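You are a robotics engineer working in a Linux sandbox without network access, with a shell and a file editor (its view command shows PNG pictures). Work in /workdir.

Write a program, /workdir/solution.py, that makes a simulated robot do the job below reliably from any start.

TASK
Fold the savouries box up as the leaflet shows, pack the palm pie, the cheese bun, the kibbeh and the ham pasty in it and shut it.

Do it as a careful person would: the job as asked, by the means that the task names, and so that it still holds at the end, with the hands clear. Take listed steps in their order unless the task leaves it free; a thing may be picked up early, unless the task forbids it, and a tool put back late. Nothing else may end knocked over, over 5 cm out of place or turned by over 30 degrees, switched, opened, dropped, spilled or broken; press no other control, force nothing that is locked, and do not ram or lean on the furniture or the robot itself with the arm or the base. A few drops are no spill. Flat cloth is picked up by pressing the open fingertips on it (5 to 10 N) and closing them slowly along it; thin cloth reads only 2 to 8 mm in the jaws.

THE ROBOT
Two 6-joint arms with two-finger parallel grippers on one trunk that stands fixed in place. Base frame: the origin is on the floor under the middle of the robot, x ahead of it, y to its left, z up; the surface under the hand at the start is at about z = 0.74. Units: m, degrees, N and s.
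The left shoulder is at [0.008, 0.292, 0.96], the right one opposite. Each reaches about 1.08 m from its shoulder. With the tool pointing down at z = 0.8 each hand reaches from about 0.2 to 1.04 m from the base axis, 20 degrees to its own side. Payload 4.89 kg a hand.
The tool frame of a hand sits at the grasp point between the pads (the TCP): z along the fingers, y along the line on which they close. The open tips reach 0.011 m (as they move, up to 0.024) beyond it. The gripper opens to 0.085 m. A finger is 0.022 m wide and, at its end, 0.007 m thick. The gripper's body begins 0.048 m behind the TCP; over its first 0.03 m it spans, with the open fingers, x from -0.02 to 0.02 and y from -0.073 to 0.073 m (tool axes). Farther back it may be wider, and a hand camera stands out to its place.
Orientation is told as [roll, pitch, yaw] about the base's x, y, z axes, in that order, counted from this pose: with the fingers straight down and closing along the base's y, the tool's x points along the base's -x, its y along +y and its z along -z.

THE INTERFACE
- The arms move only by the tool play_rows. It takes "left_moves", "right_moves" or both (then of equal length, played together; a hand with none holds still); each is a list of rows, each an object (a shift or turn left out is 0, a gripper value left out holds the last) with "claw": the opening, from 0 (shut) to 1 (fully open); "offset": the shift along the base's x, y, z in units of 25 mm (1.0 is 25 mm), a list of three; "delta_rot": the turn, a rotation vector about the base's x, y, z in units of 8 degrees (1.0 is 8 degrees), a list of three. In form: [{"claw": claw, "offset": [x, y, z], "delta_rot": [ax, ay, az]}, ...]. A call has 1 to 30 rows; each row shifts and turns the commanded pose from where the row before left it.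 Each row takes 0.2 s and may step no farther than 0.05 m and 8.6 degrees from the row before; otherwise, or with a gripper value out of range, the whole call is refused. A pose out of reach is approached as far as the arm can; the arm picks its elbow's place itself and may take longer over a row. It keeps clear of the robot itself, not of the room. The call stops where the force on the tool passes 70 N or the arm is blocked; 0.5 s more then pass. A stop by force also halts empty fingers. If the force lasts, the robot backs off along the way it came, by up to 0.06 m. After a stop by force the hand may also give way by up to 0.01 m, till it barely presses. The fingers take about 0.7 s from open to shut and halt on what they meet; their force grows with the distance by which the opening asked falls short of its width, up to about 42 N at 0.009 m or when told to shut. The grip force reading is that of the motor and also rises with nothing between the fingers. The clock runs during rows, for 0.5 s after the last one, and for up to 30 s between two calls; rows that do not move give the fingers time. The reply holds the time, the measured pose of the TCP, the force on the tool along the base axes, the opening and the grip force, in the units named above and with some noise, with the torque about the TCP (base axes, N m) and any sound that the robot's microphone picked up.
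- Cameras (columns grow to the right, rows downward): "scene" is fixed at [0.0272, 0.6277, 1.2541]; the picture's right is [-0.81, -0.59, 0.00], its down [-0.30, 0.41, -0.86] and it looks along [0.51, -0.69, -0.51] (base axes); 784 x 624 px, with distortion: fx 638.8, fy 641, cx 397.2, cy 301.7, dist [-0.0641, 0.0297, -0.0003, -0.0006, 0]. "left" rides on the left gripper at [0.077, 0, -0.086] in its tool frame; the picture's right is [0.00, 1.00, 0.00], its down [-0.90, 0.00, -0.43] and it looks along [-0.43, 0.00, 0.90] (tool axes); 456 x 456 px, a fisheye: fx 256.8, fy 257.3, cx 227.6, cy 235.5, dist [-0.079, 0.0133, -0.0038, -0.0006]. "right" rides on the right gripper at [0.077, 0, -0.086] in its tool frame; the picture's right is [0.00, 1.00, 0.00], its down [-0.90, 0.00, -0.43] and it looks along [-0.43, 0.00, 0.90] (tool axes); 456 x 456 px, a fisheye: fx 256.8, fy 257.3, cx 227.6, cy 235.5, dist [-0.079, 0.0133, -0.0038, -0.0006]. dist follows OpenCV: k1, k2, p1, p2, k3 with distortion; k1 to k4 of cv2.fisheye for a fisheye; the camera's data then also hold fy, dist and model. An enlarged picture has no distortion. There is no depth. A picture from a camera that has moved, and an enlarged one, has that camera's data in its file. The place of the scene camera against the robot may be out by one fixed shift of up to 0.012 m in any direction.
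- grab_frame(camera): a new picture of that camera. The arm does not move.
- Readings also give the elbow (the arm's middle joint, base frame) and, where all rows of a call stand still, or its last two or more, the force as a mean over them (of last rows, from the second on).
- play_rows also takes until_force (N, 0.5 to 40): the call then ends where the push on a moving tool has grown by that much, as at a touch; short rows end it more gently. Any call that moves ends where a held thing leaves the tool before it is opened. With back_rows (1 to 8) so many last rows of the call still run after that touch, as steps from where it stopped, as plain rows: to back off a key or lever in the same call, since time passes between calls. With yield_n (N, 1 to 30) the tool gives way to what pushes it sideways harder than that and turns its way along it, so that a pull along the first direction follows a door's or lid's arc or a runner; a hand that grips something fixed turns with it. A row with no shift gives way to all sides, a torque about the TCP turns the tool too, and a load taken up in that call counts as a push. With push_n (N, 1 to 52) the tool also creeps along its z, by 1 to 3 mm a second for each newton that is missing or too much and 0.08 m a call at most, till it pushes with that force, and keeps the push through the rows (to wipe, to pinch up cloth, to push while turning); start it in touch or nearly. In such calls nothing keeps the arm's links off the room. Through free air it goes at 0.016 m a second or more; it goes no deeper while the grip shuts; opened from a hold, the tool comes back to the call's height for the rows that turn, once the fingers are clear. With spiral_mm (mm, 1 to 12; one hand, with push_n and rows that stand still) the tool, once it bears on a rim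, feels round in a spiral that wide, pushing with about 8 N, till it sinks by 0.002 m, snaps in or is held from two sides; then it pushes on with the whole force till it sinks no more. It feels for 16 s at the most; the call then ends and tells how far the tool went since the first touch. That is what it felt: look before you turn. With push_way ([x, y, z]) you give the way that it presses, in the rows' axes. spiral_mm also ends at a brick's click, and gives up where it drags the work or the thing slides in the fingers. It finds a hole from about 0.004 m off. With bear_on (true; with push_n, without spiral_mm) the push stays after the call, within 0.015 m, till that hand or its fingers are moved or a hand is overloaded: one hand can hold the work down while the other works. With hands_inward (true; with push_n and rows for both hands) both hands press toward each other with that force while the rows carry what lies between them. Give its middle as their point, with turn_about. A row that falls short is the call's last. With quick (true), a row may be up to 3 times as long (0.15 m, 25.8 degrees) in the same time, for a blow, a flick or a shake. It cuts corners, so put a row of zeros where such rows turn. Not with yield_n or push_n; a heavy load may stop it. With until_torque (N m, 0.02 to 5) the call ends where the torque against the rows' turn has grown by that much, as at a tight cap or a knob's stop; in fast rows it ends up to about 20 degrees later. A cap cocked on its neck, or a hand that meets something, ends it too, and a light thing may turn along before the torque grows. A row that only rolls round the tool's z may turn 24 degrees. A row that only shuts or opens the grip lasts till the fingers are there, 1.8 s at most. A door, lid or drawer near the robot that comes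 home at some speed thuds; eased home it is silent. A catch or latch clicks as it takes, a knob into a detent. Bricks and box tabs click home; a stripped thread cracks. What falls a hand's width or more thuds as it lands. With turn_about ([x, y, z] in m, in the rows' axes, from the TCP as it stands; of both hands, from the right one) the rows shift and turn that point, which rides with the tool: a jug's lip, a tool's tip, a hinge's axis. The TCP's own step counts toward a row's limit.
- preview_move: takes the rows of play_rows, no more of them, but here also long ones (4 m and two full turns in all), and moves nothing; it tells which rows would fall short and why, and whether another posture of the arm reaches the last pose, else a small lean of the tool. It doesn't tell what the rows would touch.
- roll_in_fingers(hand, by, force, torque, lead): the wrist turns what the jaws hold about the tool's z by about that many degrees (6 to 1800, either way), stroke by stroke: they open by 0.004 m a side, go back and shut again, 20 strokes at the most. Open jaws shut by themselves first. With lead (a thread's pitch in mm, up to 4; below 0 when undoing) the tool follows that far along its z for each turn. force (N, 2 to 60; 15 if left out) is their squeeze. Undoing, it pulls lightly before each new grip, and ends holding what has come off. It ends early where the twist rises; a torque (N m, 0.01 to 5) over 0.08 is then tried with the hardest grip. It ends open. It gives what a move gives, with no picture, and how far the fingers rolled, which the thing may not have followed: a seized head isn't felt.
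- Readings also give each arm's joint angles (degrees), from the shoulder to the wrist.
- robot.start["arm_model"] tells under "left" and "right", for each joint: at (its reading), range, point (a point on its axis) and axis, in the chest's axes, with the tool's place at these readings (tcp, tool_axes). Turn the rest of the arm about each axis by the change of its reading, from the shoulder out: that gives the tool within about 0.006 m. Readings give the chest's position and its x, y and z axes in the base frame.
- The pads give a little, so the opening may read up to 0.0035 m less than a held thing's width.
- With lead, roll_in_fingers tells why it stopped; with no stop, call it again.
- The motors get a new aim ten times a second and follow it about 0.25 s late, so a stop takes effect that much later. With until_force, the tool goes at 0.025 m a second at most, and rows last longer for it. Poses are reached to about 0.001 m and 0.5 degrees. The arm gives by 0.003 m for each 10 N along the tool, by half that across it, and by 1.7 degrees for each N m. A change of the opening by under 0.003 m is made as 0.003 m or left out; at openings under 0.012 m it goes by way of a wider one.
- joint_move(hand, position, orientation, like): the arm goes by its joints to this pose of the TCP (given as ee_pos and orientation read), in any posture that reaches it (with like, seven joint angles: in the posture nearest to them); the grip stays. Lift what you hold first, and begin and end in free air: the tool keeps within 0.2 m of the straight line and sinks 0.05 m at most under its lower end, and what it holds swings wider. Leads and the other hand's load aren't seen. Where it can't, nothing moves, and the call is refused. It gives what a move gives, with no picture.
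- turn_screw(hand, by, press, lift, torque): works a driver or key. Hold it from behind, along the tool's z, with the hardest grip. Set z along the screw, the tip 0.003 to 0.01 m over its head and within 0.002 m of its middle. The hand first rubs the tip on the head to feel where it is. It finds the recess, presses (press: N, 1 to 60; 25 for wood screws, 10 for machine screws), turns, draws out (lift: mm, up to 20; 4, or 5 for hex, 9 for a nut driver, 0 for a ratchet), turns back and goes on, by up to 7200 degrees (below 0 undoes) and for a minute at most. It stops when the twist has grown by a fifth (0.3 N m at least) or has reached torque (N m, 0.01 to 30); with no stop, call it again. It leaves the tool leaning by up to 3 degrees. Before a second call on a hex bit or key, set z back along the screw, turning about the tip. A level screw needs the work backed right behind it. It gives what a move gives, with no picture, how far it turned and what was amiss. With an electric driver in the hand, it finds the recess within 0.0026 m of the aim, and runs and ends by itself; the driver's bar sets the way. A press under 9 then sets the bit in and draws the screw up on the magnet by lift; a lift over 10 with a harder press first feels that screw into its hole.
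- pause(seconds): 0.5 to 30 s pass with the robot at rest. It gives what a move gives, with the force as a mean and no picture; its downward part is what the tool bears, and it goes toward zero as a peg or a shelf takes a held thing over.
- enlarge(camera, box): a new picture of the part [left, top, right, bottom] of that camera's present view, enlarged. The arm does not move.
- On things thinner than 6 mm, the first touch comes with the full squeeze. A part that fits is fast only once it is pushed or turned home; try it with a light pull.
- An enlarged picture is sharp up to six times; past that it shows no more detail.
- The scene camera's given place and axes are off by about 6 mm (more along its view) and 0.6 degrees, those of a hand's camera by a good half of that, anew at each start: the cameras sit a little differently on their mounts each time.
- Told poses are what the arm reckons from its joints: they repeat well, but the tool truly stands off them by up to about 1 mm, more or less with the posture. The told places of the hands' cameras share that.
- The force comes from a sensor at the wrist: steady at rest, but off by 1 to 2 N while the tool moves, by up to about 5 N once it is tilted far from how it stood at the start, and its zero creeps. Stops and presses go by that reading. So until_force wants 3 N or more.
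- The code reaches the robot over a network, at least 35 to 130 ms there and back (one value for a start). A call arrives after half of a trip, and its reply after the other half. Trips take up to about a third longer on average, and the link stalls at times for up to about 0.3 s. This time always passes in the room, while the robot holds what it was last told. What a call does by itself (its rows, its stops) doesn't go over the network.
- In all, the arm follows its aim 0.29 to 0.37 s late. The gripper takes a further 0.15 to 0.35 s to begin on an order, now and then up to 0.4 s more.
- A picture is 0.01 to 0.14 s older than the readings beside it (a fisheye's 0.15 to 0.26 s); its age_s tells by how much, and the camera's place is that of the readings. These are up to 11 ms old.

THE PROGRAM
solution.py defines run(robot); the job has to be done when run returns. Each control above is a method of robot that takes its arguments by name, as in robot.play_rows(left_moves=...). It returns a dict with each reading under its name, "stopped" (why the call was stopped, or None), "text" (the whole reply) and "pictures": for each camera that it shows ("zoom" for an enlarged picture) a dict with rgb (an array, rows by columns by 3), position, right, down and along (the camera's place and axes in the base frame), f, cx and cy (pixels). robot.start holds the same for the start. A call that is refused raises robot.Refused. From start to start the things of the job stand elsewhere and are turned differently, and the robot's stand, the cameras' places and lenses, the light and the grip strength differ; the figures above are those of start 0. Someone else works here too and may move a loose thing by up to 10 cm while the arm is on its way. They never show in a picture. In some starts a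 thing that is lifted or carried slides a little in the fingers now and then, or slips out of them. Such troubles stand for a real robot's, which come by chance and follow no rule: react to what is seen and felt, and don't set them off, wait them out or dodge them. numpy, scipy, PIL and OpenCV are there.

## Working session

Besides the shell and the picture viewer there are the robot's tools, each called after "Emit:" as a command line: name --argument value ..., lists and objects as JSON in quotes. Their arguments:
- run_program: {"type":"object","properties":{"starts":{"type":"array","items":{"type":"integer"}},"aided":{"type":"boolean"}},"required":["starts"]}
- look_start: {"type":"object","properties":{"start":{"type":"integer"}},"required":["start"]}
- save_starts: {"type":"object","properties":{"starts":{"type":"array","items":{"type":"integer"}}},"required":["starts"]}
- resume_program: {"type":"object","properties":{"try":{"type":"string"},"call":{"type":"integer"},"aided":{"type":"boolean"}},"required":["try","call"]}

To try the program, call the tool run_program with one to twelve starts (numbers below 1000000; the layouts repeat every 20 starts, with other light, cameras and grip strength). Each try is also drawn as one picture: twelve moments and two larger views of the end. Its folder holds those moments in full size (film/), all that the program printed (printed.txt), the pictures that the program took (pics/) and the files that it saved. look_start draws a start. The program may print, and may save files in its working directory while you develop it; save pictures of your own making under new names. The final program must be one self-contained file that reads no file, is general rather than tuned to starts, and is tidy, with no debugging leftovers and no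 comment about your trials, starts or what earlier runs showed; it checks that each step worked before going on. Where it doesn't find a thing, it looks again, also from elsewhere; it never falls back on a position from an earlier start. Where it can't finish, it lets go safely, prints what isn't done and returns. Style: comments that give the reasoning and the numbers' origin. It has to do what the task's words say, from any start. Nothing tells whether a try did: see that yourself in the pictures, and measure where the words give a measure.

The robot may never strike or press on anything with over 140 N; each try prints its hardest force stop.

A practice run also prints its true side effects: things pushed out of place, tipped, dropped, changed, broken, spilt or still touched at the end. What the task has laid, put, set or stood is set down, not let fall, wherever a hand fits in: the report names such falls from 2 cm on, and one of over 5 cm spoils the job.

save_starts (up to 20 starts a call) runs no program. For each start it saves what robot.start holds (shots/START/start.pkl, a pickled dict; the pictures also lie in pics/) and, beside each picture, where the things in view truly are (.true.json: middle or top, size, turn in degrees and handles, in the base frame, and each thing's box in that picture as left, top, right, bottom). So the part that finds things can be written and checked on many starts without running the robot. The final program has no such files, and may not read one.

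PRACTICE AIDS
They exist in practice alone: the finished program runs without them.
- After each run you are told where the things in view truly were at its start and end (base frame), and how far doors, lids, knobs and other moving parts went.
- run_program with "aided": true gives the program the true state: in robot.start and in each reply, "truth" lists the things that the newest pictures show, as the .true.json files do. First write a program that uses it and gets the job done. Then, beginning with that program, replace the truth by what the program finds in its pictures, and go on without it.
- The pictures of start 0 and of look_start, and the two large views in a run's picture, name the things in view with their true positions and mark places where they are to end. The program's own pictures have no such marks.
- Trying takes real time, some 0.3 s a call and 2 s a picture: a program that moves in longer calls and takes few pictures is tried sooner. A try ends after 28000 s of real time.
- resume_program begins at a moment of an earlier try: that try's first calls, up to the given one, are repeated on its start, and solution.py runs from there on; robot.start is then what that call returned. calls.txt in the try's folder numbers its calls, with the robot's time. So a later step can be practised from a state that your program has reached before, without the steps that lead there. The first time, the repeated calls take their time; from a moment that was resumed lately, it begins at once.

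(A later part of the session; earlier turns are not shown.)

```bash
cd /workdir && wc -l src/* && ls runs | tail -20
```

```text
   42 src/a_head.py
  134 src/b_box.py
  367 src/c_vision.py
  171 src/d_arms.py
  298 src/e_paths.py
  145 src/f_plan.py
  620 src/g_job.py
  167 src/z_trace.py
 1944 total
056_start36
056_start37
056_start38
056_start44
056_start45
056_start51
056_start52
057_start36
057_start45
058_start30
058_start36
058_start38
058_start40
058_start41
058_start42
058_start45
058_start51
059_start36
060_start36
061_start36
```

```bash
cd /workdir && cat src/g_job.py
```

```text
# ----------------------------------------------------------------------------------------------
# The job. Each step looks at what is still to do, does it and checks it, so it can be repeated.
# ----------------------------------------------------------------------------------------------

SIDES = (('side', -1), ('side', 1))
LOCKED = dict.fromkeys(['front wall', 'wall top', *SIDES], 90)
ON_LID = {'base': 37, 'back wall': 37}
SHUT = {'back wall': 89, 'lid': 92, 'flap': 88}
OVER_LID = 265  # with the TCP this high the fingertips pass over the raised lid
LOWEST_IN_BOX = 7  # with the fingertips this high the knuckles still clear the walls
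OVER_WALL, OVER_TRAY = 75, 48  # fingertip heights at which a held savoury passes these


@dataclass
class Step:
    name: str
    do: object
    needs: Needs
    bends: dict = field(default_factory=dict)  # how it leaves the creases that it works on


class Job:
    def __init__(self, robot):
        self.robot, self.arms, self.room = robot, Arms(robot), Room()
        self.mounts = {camera: np.zeros(6) for camera in MOUNT_ERROR}
        self.box = None
        self.hands = {}  # the hand at each end of the box
        self.firm = set()  # creases that are locked at a right angle
        self.holding = None  # the Hold that is in force
        self.picked = None  # the savoury that was last taken up, and from where
        self.attempt = 0  # how often the present step has failed

    # ---- moving and looking

    def move(self, ways):
        self.arms.move({self.hands[end]: path for end, path in ways.items()}, self.box)

    def rows(self, end, ways):
        return len(self.arms.path(self.hands[end], ways, self.box))

    def force(self, end):
        return self.arms.force(self.hands[end], self.box)

    def bend(self, *names):
        return sum(self.box.bend.get(name, 0) for name in names)

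    def look(self, *cameras):
        self.arms.settle()  # a picture is up to 0.26 s old and the arm 0.37 s late
        self.arms.trim_aims()
        return [View(c, self.robot.grab_frame(camera=c)['pictures'][c], self.mounts[c]) for c in cameras]

    def survey(self):
        """Find the blank, correct the three cameras on it, and map what stands round it."""
        views = [View(c, picture, self.mounts[c]) for c, picture in self.robot.start['pictures'].items()]
        for middle in (vec(480, 150), vec(520, 300), vec(520, 0)):
            bare, card = table_map(views)
            score, *pose = match_shape((card - bare) / np.maximum(card + bare, 1), WORLD.faces(), range(-180, 180, 4))
            found, wide, views = Box(*pose), views, []
            if score > 0.4:
                middle = found.to_world(70 * Y)[:2]
            for swing, ahead, apart, height in ((0, 0, 130, 250), (80, -20, 110, 210), (150, -40, 150, 230)):
                with suppress(Trouble):  # a view from short of the aim is as good
                    self.arms.move({hand: [Way(above=height),
                                           Way(vec(max(middle[0], 440) + ahead, middle[1] - 40 + side * apart, height),
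                                               tool(turn(Z, -side * swing) @ -X), OPEN)]
                                    for hand, side in SIDE.items()}, WORLD)
                views += self.look(*HANDS)
            views += self.look('scene')
            fit = fit_box(found, views, calibrate=True, reaches=(12, 8, 4, 2, 2))
            # Every view has to agree: the blank may have been moved between two of them.
            if fit.edges > 900 and max(share_on_bare(fit.box, [view]) for view in views[:-1]) < 0.02:
                self.box, self.hands = fit.box, hands_for(fit.box.yaw)
                self.room.update(views + wide, self.box)
                if self.room.tray and self.room.leaflet:
                    return
            for mount in self.mounts.values():
                mount[:] = 0
        raise Trouble('the blank, the tray and the leaflet were not all found')

    def see(self, aims=None, likely=True):
        """Bring the model up to date, after trying to leave some creases bent as in `aims`."""
        aims = aims or {}
        for search in (False, True, True):
            if search:
                self.park()
            views = self.look('scene', *HANDS)
            box = self.box.bent(aims) if likely else self.box
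            # Once the back crease is bent, the box rests either on its base or on its lid.
            shapes = [box, box.bent({'base': 0 if box.bend.get('base') else box.bend.get('back wall', 0)})]
            for box in [search_box(shape, view) for shape in shapes for view in views[1:]] if search else [box]:
                loose = [name for name, angle in box.bend.items() if angle and name not in self.firm]
                rough = replace(fit_box(box, views, loose, slack=10).box, bend=box.bend)
                fit = fit_box(sweep_creases(rough, aims, views), views, loose)
                if (fit.edges > 100 and max(fit.doubt['x'], fit.doubt['y']) < 1.5
                        and share_on_bare(fit.box, views[1:]) < 0.02):
                    self.box = fit.box
                    if self.bend('base') < 12:  # it cannot rest tipped so little
                        self.box.bend['base'] = 0
                    return views
        raise Trouble('the box is not to be made out')

    def hold(self, hold, other):
        """Press the card to the table, while the other hand goes along the waypoints `other`."""
        if self.holding is hold:
            return
        self.let_go()
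        self.move({hold.end: [RISE, hold.at(125)], -hold.end: other})
        self.see()
        self.move({hold.end: hold.path()})
        self.holding = hold
        # The arm's give differs with its posture and the way it is pushed, so the press is trimmed.
        for _ in range(2):
            self.move({hold.end: [Way(by=(self.force(hold.end) - Z * hold.press) * (0.3, 0.3, GIVE))]})
        if abs(self.force(hold.end)[2] - hold.press) > 12:
            raise Trouble('the holding hand does not press as it should')
        before = self.box
        self.see()
        if np.linalg.norm(self.box.origin - before.origin) > 8:
            raise Trouble('the box moved under the holding hand')

    def let_go(self):
        if self.holding:
            hand, self.holding = self.hands[self.holding.end], None
            self.arms.move({hand: [Way(WORLD.to_box(self.arms.pose(hand)[0]) + Z * 2, step=8),
                                   Way(by=Z * 24, step=8), RISE]}, WORLD)

    @property
    def clear_height(self):
        return OVER_LID if self.bend('back wall') > 10 else 190

    def park(self, away=0):
        self.let_go()
        self.move({end: park(end, away, self.clear_height) for end in self.hands})

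    def back_off(self):
        """Let go of the card, lift both hands alike, so that they cannot meet, and part them."""
        self.holding = None
        places = {end: self.box.to_box(self.arms.pose(hand)[0]) for end, hand in self.hands.items()}
        rise = self.clear_height - min(place[2] for place in places.values())
        self.move({end: [Way(places[end] + Z * 3, width=min(OPEN, self.arms.opening(hand) + 12), step=8),
                         Way(rows=4), Way(above=min(places[end][2] + rise, 330), step=20), Way(rows=2)]
                   for end, hand in self.hands.items()})
        self.arms.forget_aims()  # at rest in free air, the hands are where they were sent
        with suppress(Trouble):
            self.move({end: [Way(by=Y * 50 * end)] for end in self.hands})

    # ---- placing the box

    def margin(self, needs, box=None):
        box = box or self.box
        return needs.margin(self.room, box, vec(box.x, box.y, box.yaw)[None])[0]

    def make_room(self, needs):
        """Slide the box to a better place if the next step would be cramped where it stands."""
        def ease(box):
            return min(self.margin(needs[0], box), 2 * (30 - skew(box.yaw)))

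        for _ in range(3):
            if ease(self.box) > 6 or max(map(self.bend, SIDES)) < 45:
                break
            goal = best_place(self.room, self.box, needs)
            if ease(goal) < ease(self.box) + 5:
                break
            self.slide_to(goal)
        if self.margin(needs[0]) < -8:
            raise Trouble('there is no room to work round the box')

    def slide_to(self, goal):
        """Take the box by a side, tip it as far as `goal` is tipped and slide it there."""
        def worth(choice):
            needs = Needs({choice[1]: [side_grip_way(*choice, angle, lean, width=70) for angle in (self.bend('base'), tilt)]})
            return min(self.margin(needs), self.margin(needs, goal), 30) - 3 * choice[1]

        def grip(**how):
            return side_grip_way(sx, end, self.bend('base'), lean, **how)

        tilt = goal.bend.get('base', 0)
        lean = max(tilt, self.bend('base')) / 2
        ends = (FRONT,) if self.bend('back wall') > 10 else (FRONT, BACK)  # a raised lid bars the back
        sx, end = max(((sx, end) for sx in (-1, 1) for end in ends if self.bend(('side', sx)) >= 45), key=worth)
        self.let_go()
        self.move({-end: park(-end, 60, self.clear_height)})
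        self.move({end: [Way(above=125 + 2.5 * self.bend('base')), grip(raised=98, width=70)]})
        self.see()
        self.move({end: [grip(raised=48, width=70), grip(width=70, step=15),
                         grip(width=20, rows=3), Way(rows=3), grip(), Way(rows=5)]})
        if self.arms.squeeze(self.hands[end]) < 5:
            raise Trouble('the fingers did not get hold of the side')
        if abs(tilt - self.bend('base')) > 12:
            # It is tipped a little too far, so that it is sure to bear on the table. The pinch gives.
            angles = np.linspace(self.bend('base'), tilt + 1.5 * np.sign(tilt - self.bend('base')), 14)
            self.move({end: [side_grip_way(sx, end, angle, lean) for angle in angles]})
        rows = int(2 + np.linalg.norm(goal.origin - self.box.origin) / 12 + abs(goal.yaw - self.box.yaw) / 4)
        self.box = replace(goal, bend={**self.box.bend, 'base': tilt})
        self.move({end: [grip(rows=rows), Way(rows=2), Way(width=20), Way(rows=3),
                         Way(width=70), Way(rows=4), grip(raised=118, width=70, step=20)],
                   -end: [replace(park(-end, 60, self.clear_height)[-1], rows=rows)]})
        self.see({('side', sx): self.bend(('side', sx))})

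    # ---- folding

    def lift(self, end, lever, top=30):
        """Raise a flat panel by friction on its edge. Gives the lever with its crease as felt."""
        # Pulling toward the robot makes an arm rise by about 1 mm. The holder leans against it.
        sink = 1.2 * max(0, (self.box.axes @ lever.out)[0])
        self.move({end: lever.press_edge(sink), -end: [Way(by=lever.out * 2)]})
        tip, push = self.arms.tip(self.hands[end], self.box, lever.out), self.force(end) @ lever.out
        beyond = (tip - lever.crease) @ lever.out - lever.length
        if push < 3 or abs(beyond) > 6:
            raise Trouble(f'the edge of {lever.name} is not where it was seen')
        lever = replace(lever, crease=lever.crease + lever.out * beyond)
        # 14.5 N is about twice the push at which friction overcomes the crease.
        squeeze = (beyond + PRESS) / max(push, 4) * (14.5 + 3 * self.attempt)
        self.move({end: lever.lift(top, squeeze, tip[2])})
        if self.force(end) @ lever.out < 5:
            raise Trouble(f'{lever.name} slipped off the pad')
        return lever

    def fold(self, hold, lever, peak, least, dwell=0):
        """Bend a panel to `peak` till it stays up by `least` degrees."""
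        end = -hold.end
        self.tip_to(self.bend('back wall'))  # the panel has to lie flat on the table
        self.hold(hold, [RISE, lever.hover()])
        for _ in range(4):
            if self.bend(lever.name) >= least:
                return
            if self.bend(lever.name) < 12:
                felt = self.lift(end, lever)
                self.move({end: felt.get_under(30) + felt.push_over(peak) + [Way(rows=dwell + 1)] + felt.let_back(peak),
                           -end: [Way(rows=8), Way(by=-lever.out * 2, rows=8)]})
            else:
                self.move({end: lever.push_again(self.bend(lever.name), peak, 2 * dwell + 5) + lever.let_back(peak)})
            self.see({lever.name: least + 5})
        if self.bend(lever.name) < least - 6:
            raise Trouble(f'{lever.name} does not stay up')

    def fold_ears(self, hold):
        sy = -hold.end
        self.hold(hold, ear_path(-1, sy)[:2])
        for sx in (-1, 1):
            if self.bend(('ear', sx, sy)) < 65:
                self.move({sy: ear_path(sx, sy, self.bend(('side', sx))) + [tip_at((0, 100 * sy, 130), tool(Y * sy), 50)]})
                self.see({('side', sx): 66, ('ear', sx, sy): 91})
            if self.bend(('ear', sx, sy)) < 65:
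                raise Trouble('an ear still stands out')

    def lock_front(self):
        """Raise the front wall, roll the inner wall down over the ears and press its tabs home."""
        if self.bend('front wall') < 82 or self.arms.clicks < 2:
            self.arms.clicks = 0
            camera = max((X, -X), key=lambda camera: min(self.margin(front_needs(camera)), 15))
            self.raise_front(camera)
            self.roll_front(camera)
            self.seat_front(camera)
            self.see(LOCKED)
        # Left to itself the wall leans out at 65. Tabs that went home before do not click again.
        if self.bend('front wall') < 82 or self.bend('wall top') < 60 or self.arms.clicks + self.attempt < 2:
            raise Trouble('the tabs of the inner wall did not catch')
        self.firm = {'front wall', 'wall top', *SIDES, ('ear', -1, FRONT), ('ear', 1, FRONT)}
        self.box = self.box.bent(dict.fromkeys(self.firm, 89.5))

    def raise_front(self, camera):
        self.hold(BACK_HOLD, [Way(above=150), inner_lever(camera).hover()])
        if self.bend('front wall') < 25:
            self.lift(FRONT, inner_lever(camera), 45)
            self.move({FRONT: raise_front_path(camera) + crease_top_path(camera),
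                       BACK: [Way(rows=8), Way(by=Y * 2, rows=8)]})
            self.see({'front wall': 62, 'wall top': 20, **dict.fromkeys(SIDES, 58)})
        if self.bend('front wall') < 25:
            raise Trouble('the front wall did not come up')
        for _ in range(3):
            low = [side for side in SIDES if self.bend(side) < 66]
            if low:
                self.move({FRONT: [way for _, sx in low for way in nudge_path(sx)]})
                self.see(dict.fromkeys(low, 70))
        if min(map(self.bend, SIDES)) < 60:
            raise Trouble('a side leans out too far to be braced')

    def roll_front(self, camera):
        """The inner wall only passes between the sides while the other hand holds them upright."""
        self.let_go()
        self.move({BACK: brace_path()[:2], FRONT: roll_path(camera)[:2]})
< truncated lines 283-337 >
....move({BACK: [straddle_way(lid, rows=4), Way()]})
            if self.force(BACK)[2] > 15:
                raise Trouble('a wing caught on a side')
        self.move({FRONT: [front_way(-110, 45, 30, step=8), front_way(-112, 85, 0), front_way(-104, 85, 0), Way(),
                           front_way(-85, 68, 0, step=5), front_way(-70, 60, 0, step=4), front_way(-70, 53, 0, step=4)]})
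        self.move({BACK: [straddle_way(72, rows=4), straddle_way(77, rows=4), straddle_way(82, 3, rows=4),
                          Way(rows=3), straddle_way(82, 5, rows=2)]})
        self.move({FRONT: [front_way(-70, 59, 0, step=4), front_way(-82, 62, 5, step=4), front_way(-90, 110, 10, step=15)]})
        self.move({BACK: [straddle_way(86, 5, rows=4), Way()]})
        self.move({FRONT: [front_way(-45, 90, 10), front_way(-45, 61, 10, step=4), Way()]})
        self.move({BACK: [Way(by=vec(0, 10, 5), step=5), Way(by=vec(0, 60, 90))]})
        self.move({FRONT: [front_way(-45, 58, 10, step=3), Way(rows=4)], BACK: park(BACK)})
        if self.force(FRONT)[2] > 15:
            raise Trouble('something keeps the lid from going down')
        self.move({FRONT: [Way(by=Z * 16, step=4)] + park(FRONT)})
        self.arms.settle(3)  # a lid that is not caught takes a moment to spring up
        self.see(SHUT)
        if self.bend('back wall', 'lid') < 170:
            raise Trouble('the lid does not stay shut')

    # ---- packing

    @property
    def packer(self):
        return 'right' if self.room.tray.y < self.box.y else 'left'

    def slot(self, food):
        """A thing's place in the box, mirrored so that the hand's camera points to the robot."""
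        x, y, yaw = food.slot
        if cs(self.box.yaw)[0] < 0:
            x, yaw = -x, 180 - yaw
        return Box(*self.box.to_world(vec(x, y, 0))[:2], self.box.yaw + yaw)

    def foot(self, place):
        """Height of what a thing at this place lies on: the tray, the base of the box or the table."""
        if max(abs(self.room.tray.to_box(place.origin))) < Room.TRAY[0]:
            return 4
        return CARD if max(abs(self.box.to_box(place.origin))) < HALF else 0

    def freedom(self, ways, frame, things):
        """The mm that the packing hand has to spare along these waypoints."""
        spare, things = [], frame.to_box(things)
        for way in ways:
            stretch, twist, _ = arm_posture(self.packer, frame.to_world(way.place), frame.axes @ way.axes)
            over_tray = frame.to_world(hand_corners(way)) + Z * 50  # so only the leaflet counts
            spare += [hand_gap(things, way), self.room.clearance(over_tray).min(),
                      stretch - 160, 165 - abs(twist), frame.to_world(way.place)[0] - 230]
        return min(spare)

    def find(self, food):
        """Look for a savoury over the tray, then over the box, then on either side of the box."""
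        tray, box = self.room.tray.origin, self.box.origin
        for middle, height in ((tray, 150), (box, 200), ((tray + box) / 2, OVER_LID),
                               (box - X * 130, OVER_LID), (box + X * 130, OVER_LID)):
            ways = [Way(WORLD.to_box(middle) + vec(15, 0, z), tool(-X), OPEN) for z in (OVER_LID, height)]
            self.arms.move({self.packer: [Way(above=OVER_LID), *ways]}, WORLD)
            view, = self.look(self.packer)
            place = find_food(view, food, CARD, self.room)
            if place:
                return place, view
        raise Trouble(f'the {food.name} is not to be seen')

    def grip_frame(self, food, place, view):
        """Turn the frame of a savoury so that its -x is the best side for the hand's camera."""
        mask, level = colour_mask(view, *[other.colour for other in FOODS]), CELLS + Z * 17
        taken = np.uint8(view.at(mask, view.project(level)) > 0.5)
        others = level[cv2.morphologyEx(taken, cv2.MORPH_OPEN, np.ones((3, 3))) > 0]
        own = vec(food.length, food.width) / 2 + 6
        others = others[np.sum((place.to_box(others)[:, :2] / own) ** 2, 1) > 1]
        things = np.vstack([others, upright_points(self.box)])
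        ways = [tip_at(Z * z, tool(-X), food.width + 12) for z in (12, 50, 100)]

        def worth(frame):
            swing = abs(wrap(frame.yaw - self.slot(food).yaw))
            return min(self.freedom(ways, frame, things), 14) - 0.02 * swing

        turns = range(0, 360, 15 if food.round else 180)
        return max((replace(place, yaw=place.yaw + angle) for angle in turns), key=worth)

    def lower_round(self, food, frame, wide):
        """Feel with the open fingertips for what the savoury lies on, then rise to grip it."""
        hand = self.packer
        self.arms.move({hand: [tip_at(Z * 45, tool(-X), wide),
                               tip_at(Z * (self.foot(frame) + 3), tool(-X), wide, step=9)]}, frame)
        self.arms.settle()
        free = self.arms.force(hand, frame)[2]
        for _ in range(5):
            self.arms.move({hand: [Way(by=-Z * 2.2)]}, frame)
            self.arms.settle()
            push = self.arms.force(hand, frame)[2] - free
            if push > 2:
                break
        sink = tip_depth(food.touch) - tip_depth(wide)  # the fingertips swing down as they close
        self.arms.move({hand: [Way(by=Z * (push * GIVE + sink + food.grip))]}, frame)

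    def close_gently(self, food):
        """Close till the grip holds, with much less than the 7 N that dent."""
        width = food.touch
        for _ in range(6):
            # The gripper makes no change under 3 mm, so each try starts from a little wider.
            self.arms.move({self.packer: [Way(width=width + 4), Way(rows=3),
                                          Way(width=width), Way()]}, WORLD)
            self.arms.settle()  # a running motor reads high
            squeeze = self.arms.squeeze(self.packer)
            if food.squeeze <= squeeze <= 5:
                return
            width += 0.5 if squeeze > 5 else -0.5  # the firmest takes 4.7 N a millimetre
        raise Trouble(f'the fingers did not meet the {food.name}')

    def pick(self, food, place, view):
        hand, wide = self.packer, food.width + 12
        for _ in range(4):
            # The last look is from just above it, so that nothing has time to change.
            frame = self.grip_frame(food, place, view)
            ways = [tip_at(Z * z, tool(-X), wide) for z in (self.arms.tip(hand, frame)[2], 60)]
            self.arms.move({hand: ways}, frame)
            view, = self.look(hand)
            place = find_food(view, food, self.foot(frame), self.room)
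            if not place:
                place, view = self.find(food)
            elif np.linalg.norm(place.origin - frame.origin) < 6:
                break
        else:
            raise Trouble(f'the {food.name} does not stay in view')
        twist = 0 if food.round else wrap(2 * (place.yaw - frame.yaw)) / 2
        frame = replace(place, yaw=frame.yaw + twist)
        self.lower_round(food, frame, wide)
        self.close_gently(food)
        self.arms.loaded, self.picked = hand, (food, frame)

    def route(self, food, start, goal):
        """Waypoints that carry a savoury low, round the lid if need be, and up over the wall."""
        def through(*corners):
            corners = [self.box.to_box(start.origin), *corners, self.box.to_box(goal.origin)]
            points = np.vstack([np.linspace(a, b, 2 + int(np.linalg.norm(b - a) / 18))
                                for a, b in zip(corners, corners[1:])])
            heights = np.interp(abs(points).max(1), (130, 170), (OVER_WALL, OVER_TRAY))
            yaws = start.yaw - self.box.yaw + np.linspace(0, wrap(goal.yaw - start.yaw), len(points))
            return [tip_at(point + Z * z, tool(turn(Z, yaw) @ -X), food.touch, step=18)
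                    for point, z, yaw in zip(points, heights, yaws)]

        routes, things = [through()], upright_points(self.box)
        for x in (-190, 190):
            routes += [through(vec(x, -30, 0)), through(vec(x, 320, 0), vec(x, -30, 0))]
        return max(routes, key=lambda ways: min(self.freedom(ways, self.box, things), 15) - len(ways) / 9)

    def set_down(self, food, place, slid=0):
        """Lower the held savoury till its foot touches, open the fingers a little and rise."""
        def at(z, step):
            return tip_at(Z * z - X * slid, tool(-X), food.touch, step=step)

        hand, squeeze = self.packer, self.arms.squeeze(self.packer)
        self.arms.move({hand: [at(OVER_WALL, 18), at(38, 12)]}, place)
        if self.arms.squeeze(hand) < 0.5 < squeeze - 0.5:  # the fingers would come down on it
            raise Trouble(f'the {food.name} slipped out')
        low = max(self.foot(place) + food.grip, LOWEST_IN_BOX)
        self.arms.move({hand: [at(25, 12), at(low, 5)]}, place)
        self.arms.loaded = None
        self.arms.move({hand: [Way(width=food.width + 5), Way(rows=4), Way(by=Z * 36, step=9), Way(above=140)]}, WORLD)

    def slide_in_grip(self, food):
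        """How far the held savoury has slid along the pads. If it is gone, the hand is free."""
        hand = self.packer
        view = self.see()[1 + HANDS.index(hand)]
        tip, (_, axes) = self.arms.tip(hand, WORLD), self.arms.pose(hand)
        held = find_food(view, food, tip[2] - food.grip, self.room)
        if held and np.linalg.norm((WORLD.to_world(tip) - held.origin)[:2]) < 18:
            slid = (WORLD.to_world(tip) - held.origin)[:2] @ axes[:2, 0]
            return slid if abs(slid) > 6 else 0  # the pads hide some of it, which shifts it by 4
        if self.arms.squeeze(hand) < 0.6:
            self.arms.loaded = None
        return 0

    def in_place(self, food, place):
        """The slots are 9 mm apart, but after some tries anywhere near will do."""
        return place and np.linalg.norm(place.origin - self.slot(food).origin) < 9 + 6 * self.attempt

    def pack(self, food):
        if self.arms.loaded:
            self.slide_in_grip(food)
        if not self.arms.loaded:
            self.park(130)
            place, view = self.find(food)
            if self.in_place(food, place):
                return
            self.pick(food, place, view)
            self.arms.move({self.packer: self.route(*self.picked, self.slot(food))}, self.box)
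        slid = self.slide_in_grip(food)
        if not self.arms.loaded:
            raise Trouble(f'the {food.name} slipped out')
        self.set_down(food, self.slot(food), slid)
        view = self.see()[1 + HANDS.index(self.packer)]
        if not self.in_place(food, find_food(view, food, CARD, self.room)):
            raise Trouble(f'the {food.name} does not lie in its place')

    def missing(self):
        """The savouries that are not seen in the box."""
        self.park()
        view = self.see()[1 + HANDS.index(self.hands[FRONT])]
        if self.bend('back wall', 'lid') > 100:  # the lid hides them
            return []
        places = {food: find_food(view, food, CARD, self.room) for food in FOODS}
        return [food for food, place in places.items()
                if not place or max(abs(self.box.to_box(place.origin))) > HALF]

    # ---- the whole

    def steps(self):
        def folding(name, hold, lever, peak, least, dwell=0, borne_to=HALF):
            return Step(name, lambda: self.fold(hold, lever, peak, least, dwell),
                        Needs({hold.end: hold.path(), -hold.end: lever.outline(peak)}, borne_to=borne_to),
                        {lever.name: least + 5})

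        def side(sx, end):
            # Past 145 degrees the ears bear on the base and get bent backward.
            return folding('fold up a side', SIDE_HOLDS[-end], side_lever(sx, end), 156, 60)

        def ears(hold):
            return Step('turn in two ears', lambda: self.fold_ears(hold),
                        Needs({hold.end: hold.path(), -hold.end: ear_path(-1, -hold.end) + ear_path(1, -hold.end)}),
                        dict.fromkeys([*SIDES, ('ear', -1, -hold.end), ('ear', 1, -hold.end)], 90))

        # The first side has to be folded where the blank lies, so it is the one with most room.
        sx, end = max(((sx, end) for sx in (-1, 1) for end in (FRONT, BACK)),
                      key=lambda choice: min(self.margin(side(*choice).needs), 20) + 4 * choice[1])
        front = Either([front_needs(X), front_needs(-X)])
        back = Needs({BACK: WALL_HOLD.path(), FRONT: tip_over_path()}, borne_to=200)
        stand = Either([Needs({FRONT: [side_grip_way(sx, FRONT, tilt, 19, width=70) for tilt in (0, 38)]}) for sx in (-1, 1)])
        shut = Needs({FRONT: [front_way(-110, 45, 30), front_way(-70, 53, 0), *park(FRONT, 130)],
                      BACK: straddle_path() + [straddle_way(86)]})
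        # Wings and flap are creased while the lid still lies flat and can be held down. The wings
        # must stay past upright to enter the sides. The flap must stay well short of it: its
        # spring against the inner wall is what keeps the lid shut.
        return [side(sx, end), side(-sx, BACK), ears(SIDE_HOLDS[FRONT]), ears(BACK_HOLD),
                Step('lock the front wall', self.lock_front, front, LOCKED),
                Step('fold up the back wall', self.fold_back, back, ON_LID),
                *[folding('crease a wing', LID_HOLD, wing_lever(sx), 176, 96, 12, 260) for sx in (-1, 1)],
                folding('crease the flap', LID_HOLD, FLAP_LEVER, 100, 36, 0, 280),
                Step('stand the box up', lambda: self.tip_to(0), stand, ON_LID),
                *[Step(f'pack the {food.name}', lambda food=food: self.pack(food), shut) for food in FOODS],
                Step('shut the lid', self.shut, shut, SHUT)]

    def work(self, steps):
        """Do the steps in order, taking each off the list when it is done."""
        while steps:
            for self.attempt in range(4):
                try:
                    if self.attempt:
                        self.back_off()
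                        self.park()
                        self.see(steps[0].bends, likely=False)
                    self.make_room([step.needs for step in steps])
                    steps[0].do()
                    break
                except Trouble as trouble:
                    print(f'{steps[0].name}: {trouble}')
            else:
                return
            steps.pop(0)

    def give_up(self):
        """Put back what is in the hand and leave the hands clear."""
        try:
            if self.arms.loaded:
                self.set_down(*self.picked)
            self.back_off()
        except Trouble as trouble:
            print(f'The hands may not be clear: {trouble}')


def run(robot):
    job = Job(robot)
    try:
        job.survey()
    except Trouble as trouble:
        print(f'Nothing is done: {trouble}')
        return
    steps = job.steps()
    job.work(steps)
    if steps:
        job.give_up()
        print('Not done: ' + ', '.join(step.name for step in steps))
    else:
        print('The box is folded, packed and shut.')
```

```bash
cd /workdir && sed -n 278,345p src/g_job.py; cat src/a_head.py src/b_box.py
```

```text
    def roll_front(self, camera):
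        """The inner wall only passes between the sides while the other hand holds them upright."""
        self.let_go()
        self.move({BACK: brace_path()[:2], FRONT: roll_path(camera)[:2]})
        self.see()
        self.move({BACK: brace_path()})
        if self.force(BACK)[2] < 2:
            raise Trouble('the fingers missed the back ears')
        self.move({FRONT: roll_path(camera)})
        # Wall, ear and inner wall make 9 mm, and up to 13 while the top is not yet bent square.
        for _ in range(3):
            if 13 < self.arms.opening(self.hands[FRONT]) < 28:
                self.move({FRONT: bite_path(camera, self.arms.opening(self.hands[FRONT]))})
        if not 6 < self.arms.opening(self.hands[FRONT]) < 14:
            raise Trouble('the inner wall did not roll down')

    def seat_front(self, camera):
        """Only the pinch keeps the tabs over their slots, so it stays, and pushes down as well."""
        press = seat_path(camera)
        self.move({BACK: press, FRONT: [Way(rows=self.rows(BACK, press) - 9), Way(by=-Z * 6, rows=6)]})
        for z in (45, 41, 38):
            if self.arms.clicks < 2 and self.force(BACK)[2] < 55:
                self.move({BACK: [seat_way(camera, z, step=3), Way()], FRONT: [Way(by=-Z * 2)]})
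        self.move({FRONT: [Way(width=12, by=Z * 6, rows=4), Way(rows=3)], BACK: [seat_way(camera, 45, step=3)]})
        self.move({BACK: [seat_way(camera, 72, step=10), *seat_approach(camera)[::-1]]})
        self.move({FRONT: [Way(width=30, rows=3), Way(width=70, rows=3), Way(by=Z * 90, step=20)] + park(FRONT),
                   BACK: park(BACK)})

    def fold_back(self):
        """Fold the back wall and lid up. The box is left lying on them, ready for wings and flap."""
        if self.bend('back wall') < 27:
            self.hold(WALL_HOLD, tip_over_path()[:2])
            self.box = self.box.bent(ON_LID)
            self.move({FRONT: tip_over_path()})
            self.park()
            self.see(ON_LID)
        if self.bend('back wall') < 27:
            raise Trouble('the back crease did not take')

    def tip_to(self, tilt):
        """Lay the box on its lid (by the bend of the back crease) or stand it on its base (0)."""
        if abs(self.bend('base') - tilt) > 12:
            self.slide_to(self.box.bent({'base': tilt}))
        if abs(self.bend('base') - tilt) > 12:
            raise Trouble('the box does not rest the right way up')

    def shut(self):
        """Fold the lid down with the wings inside the sides, tucking the flap behind the front."""
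        if self.bend('flap') < 25:
            raise Trouble('the flap has lost its crease and would jam')
        for food in self.missing():
            self.pack(food)
        self.park()
        self.move({FRONT: [front_way(-100, 110, 30)]})
        self.see()
        # The front hand stands as a stop, or the back hand would only push the box away.
        self.move({FRONT: [front_way(-92, 45, 30), front_way(-83.5, 42, 30, step=4)], BACK: straddle_path()})
        for lid in (58, 66):
            self.move({BACK: [straddle_way(lid, rows=4), Way()]})
            if self.force(BACK)[2] > 15:
                raise Trouble('a wing caught on a side')
        self.move({FRONT: [front_way(-110, 45, 30, step=8), front_way(-112, 85, 0), front_way(-104, 85, 0), Way(),
                           front_way(-85, 68, 0, step=5), front_way(-70, 60, 0, step=4), front_way(-70, 53, 0, step=4)]})
        self.move({BACK: [straddle_way(72, rows=4), straddle_way(77, rows=4), straddle_way(82, 3, rows=4),
                          Way(rows=3), straddle_way(82, 5, rows=2)]})
        self.move({FRONT: [front_way(-70, 59, 0, step=4), front_way(-82, 62, 5, step=4), front_way(-90, 110, 10, step=15)]})
        self.move({BACK: [straddle_way(86, 5, rows=4), Way()]})
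"""Fold the savouries box, pack the four savouries in it and shut it.

Lengths are in mm, angles in degrees and forces in N. Work on the box is given in the box frame:
its origin is on the table under the middle of the base, +y points to the lid and +z up.
"""
import re
from contextlib import suppress
from dataclasses import dataclass, field, replace
from itertools import permutations

import cv2
import numpy as np
from scipy.ndimage import maximum_filter1d
from scipy.spatial import ConvexHull
from scipy.spatial.transform import Rotation

X, Y, Z = np.eye(3)
TABLE = 740.0  # height of the table top, from the task
HANDS = ('left', 'right')


class Trouble(Exception):
    """A step did not go as it should."""


def vec(*values):
    return np.array(values, float)


def cs(angle):
    return np.cos(np.radians(angle)), np.sin(np.radians(angle))


def turn(axis, angle):
    """Matrix of a turn about a unit axis."""
    return Rotation.from_rotvec(axis * np.radians(angle)).as_matrix()


def wrap(angle):
    return (angle + 180) % 360 - 180


# ----------------------------------------------------------------------------------------------
# The box: stiff panels joined by creases. Sizes are measured on pictures of the flat blank.
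# ----------------------------------------------------------------------------------------------

CARD = 3.0  # thickness; the creases bend about the middle of it
HALF = 81.6  # from the middle of the base to the crease of each wall
WALL = 53.4  # from that crease to the top of a wall
EAR = 78.4  # y of the creases between the sides and their ears
LID_HALF, LID_START, LID_END = 77.0, 134.8, 288.0


@dataclass
class Panel:
    parent: str
    crease: np.ndarray  # a point on its crease
    out: np.ndarray  # the way it points from there when flat
    outline: np.ndarray


def make_panels():
    def panel(parent, crease, out, outline):
        return Panel(parent, vec(*crease, CARD / 2), out, np.array(outline, float))

    def both(half):
        return half + [(-x, y) for x, y in reversed(half)]

    tab = [(28, -193.5), (28, -196.3), (61.5, -196.3), (61.5, -193.5)]
    panels = {
        # The base is as if hinged to the table: it tips about its back edge to lie on the lid.
        'base': panel('', (0, HALF), -Y, both([(HALF, -HALF), (HALF, HALF)])),
        'front wall': panel('base', (0, -HALF), -Y, both([(83, -134.6), (83, -HALF)])),
        'wall top': panel('front wall', (0, -134.6), -Y, both([(79.3, -141.5), (79.3, -134.6)])),
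        'inner wall': panel('wall top', (0, -141.5), -Y, both(tab + [(76.5, -193.5), (79.3, -141.5)])),
        'back wall': panel('base', (0, HALF), Y, both([(83, HALF), (83, LID_START)])),
        'lid': panel('back wall', (0, LID_START), Y, both([(78.5, LID_START), (78.5, LID_END)])),
        'flap': panel('lid', (0, LID_END), Y, both([(73, LID_END), (61.3, 333.4)])),
    }
    side = [(HALF, -EAR), (135, -EAR), (135, EAR), (HALF, EAR)]
    ear = [(85, EAR), (133.3, EAR), (133.3, 118), (123, 138.7), (85, 138.7)]
    wing = [(77, 140), (94, 146.6), (110.7, 166.5), (123, 190.3), (123, 263.3), (77, 282)]
    for sx in (-1, 1):
        panels['side', sx] = panel('base', (HALF * sx, 0), X * sx, side * vec(sx, 1))
        panels['wing', sx] = panel('lid', (LID_HALF * sx, 0), X * sx, wing * vec(sx, 1))
        for sy in (-1, 1):
            panels['ear', sx, sy] = panel(('side', sx), (0, EAR * sy), Y * sy, ear * vec(sx, sy))
    return panels


PANELS = make_panels()


def rim(outline, pitch):
    """Evenly spread points along a polygon, with the outward normal at each (both in 3-D)."""
    following = np.roll(outline, -1, 0)
    sense = np.sign(np.sum(outline[:, 0] * following[:, 1] - outline[:, 1] * following[:, 0]))
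    points, normals = [], []
    for a, b in zip(outline, following):
        length = np.linalg.norm(b - a)
        count = max(1, round(length / pitch))
        points += [vec(*(a + (b - a) * (i + 0.5) / count), 0) for i in range(count)]
        normals += [vec(b[1] - a[1], a[0] - b[0], 0) * sense / length] * count
    return np.array(points), np.array(normals)


RIMS = {name: rim(panel.outline, 5) for name, panel in PANELS.items()}


@dataclass
class Box:
    """Where the box stands and how far each crease is bent (0 is flat)."""
    x: float
    y: float
    yaw: float
    bend: dict = field(default_factory=dict)

    @property
    def axes(self):
        return turn(Z, self.yaw)

    @property
    def origin(self):
        return vec(self.x, self.y, TABLE)

    def to_world(self, points):
        return self.origin + points @ self.axes.T

    def to_box(self, points):
        return (points - self.origin) @ self.axes

    def bent(self, bends):
        return replace(self, bend={**self.bend, **bends})

    def frames(self):
        """For each panel, the turn and shift that take its flat shape to where it is now."""
        frames = {'': (self.axes, self.origin)}
        for name, panel in PANELS.items():
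            axes, shift = frames[panel.parent]
            # The two creases of the wall top are too close to be told apart: they share one value.
            angle = self.bend.get('wall top' if name == 'inner wall' else name)
            if angle:
                fold = turn(np.cross(panel.out, Z), angle)
                axes, shift = axes @ fold, shift + axes @ (panel.crease - fold @ panel.crease)
            frames[name] = axes, shift
        return frames

    def rims(self, names):
        """Points round both faces of these panels, and for each a point 1 mm further round."""
        frames = self.frames()
        rims = [np.empty((2, 0, 3))]
        for name in names:
            (points, normals), (axes, shift) = RIMS[name], frames[name]
            pairs = np.stack([points, points + np.cross(Z, normals)])
            rims += [(pairs + Z * z) @ axes.T + shift for z in (0, CARD)]
        return np.hstack(rims)

    def hides(self, names, eye, points):
        """Which points lie behind one of these panels, as seen from `eye`."""
        frames, hidden = self.frames(), np.zeros(points.shape[:-1], bool)
        for name in names:
            (axes, shift), outline = frames[name], PANELS[name].outline
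            near, far = (eye - shift) @ axes - Z * CARD / 2, (points - shift) @ axes - Z * CARD / 2
            through = (near[2] * far[..., 2] < 0) & (abs(far[..., 2]) > CARD)
            spot = near + (far - near) * (abs(near[2]) / (abs(near[2]) + abs(far[..., 2:])))
            inside = (spot[..., :2] > outline.min(0) + 2) & (spot[..., :2] < outline.max(0) - 2)
            hidden |= through & inside.all(-1)
        return hidden

    def faces(self):
        """Both faces of every panel, as rings of points close enough to follow a lens's curve."""
        frames = self.frames()
        return [(RIMS[name][0] + Z * z) @ frames[name][0].T + frames[name][1]
                for name in PANELS for z in (0, CARD)]
```

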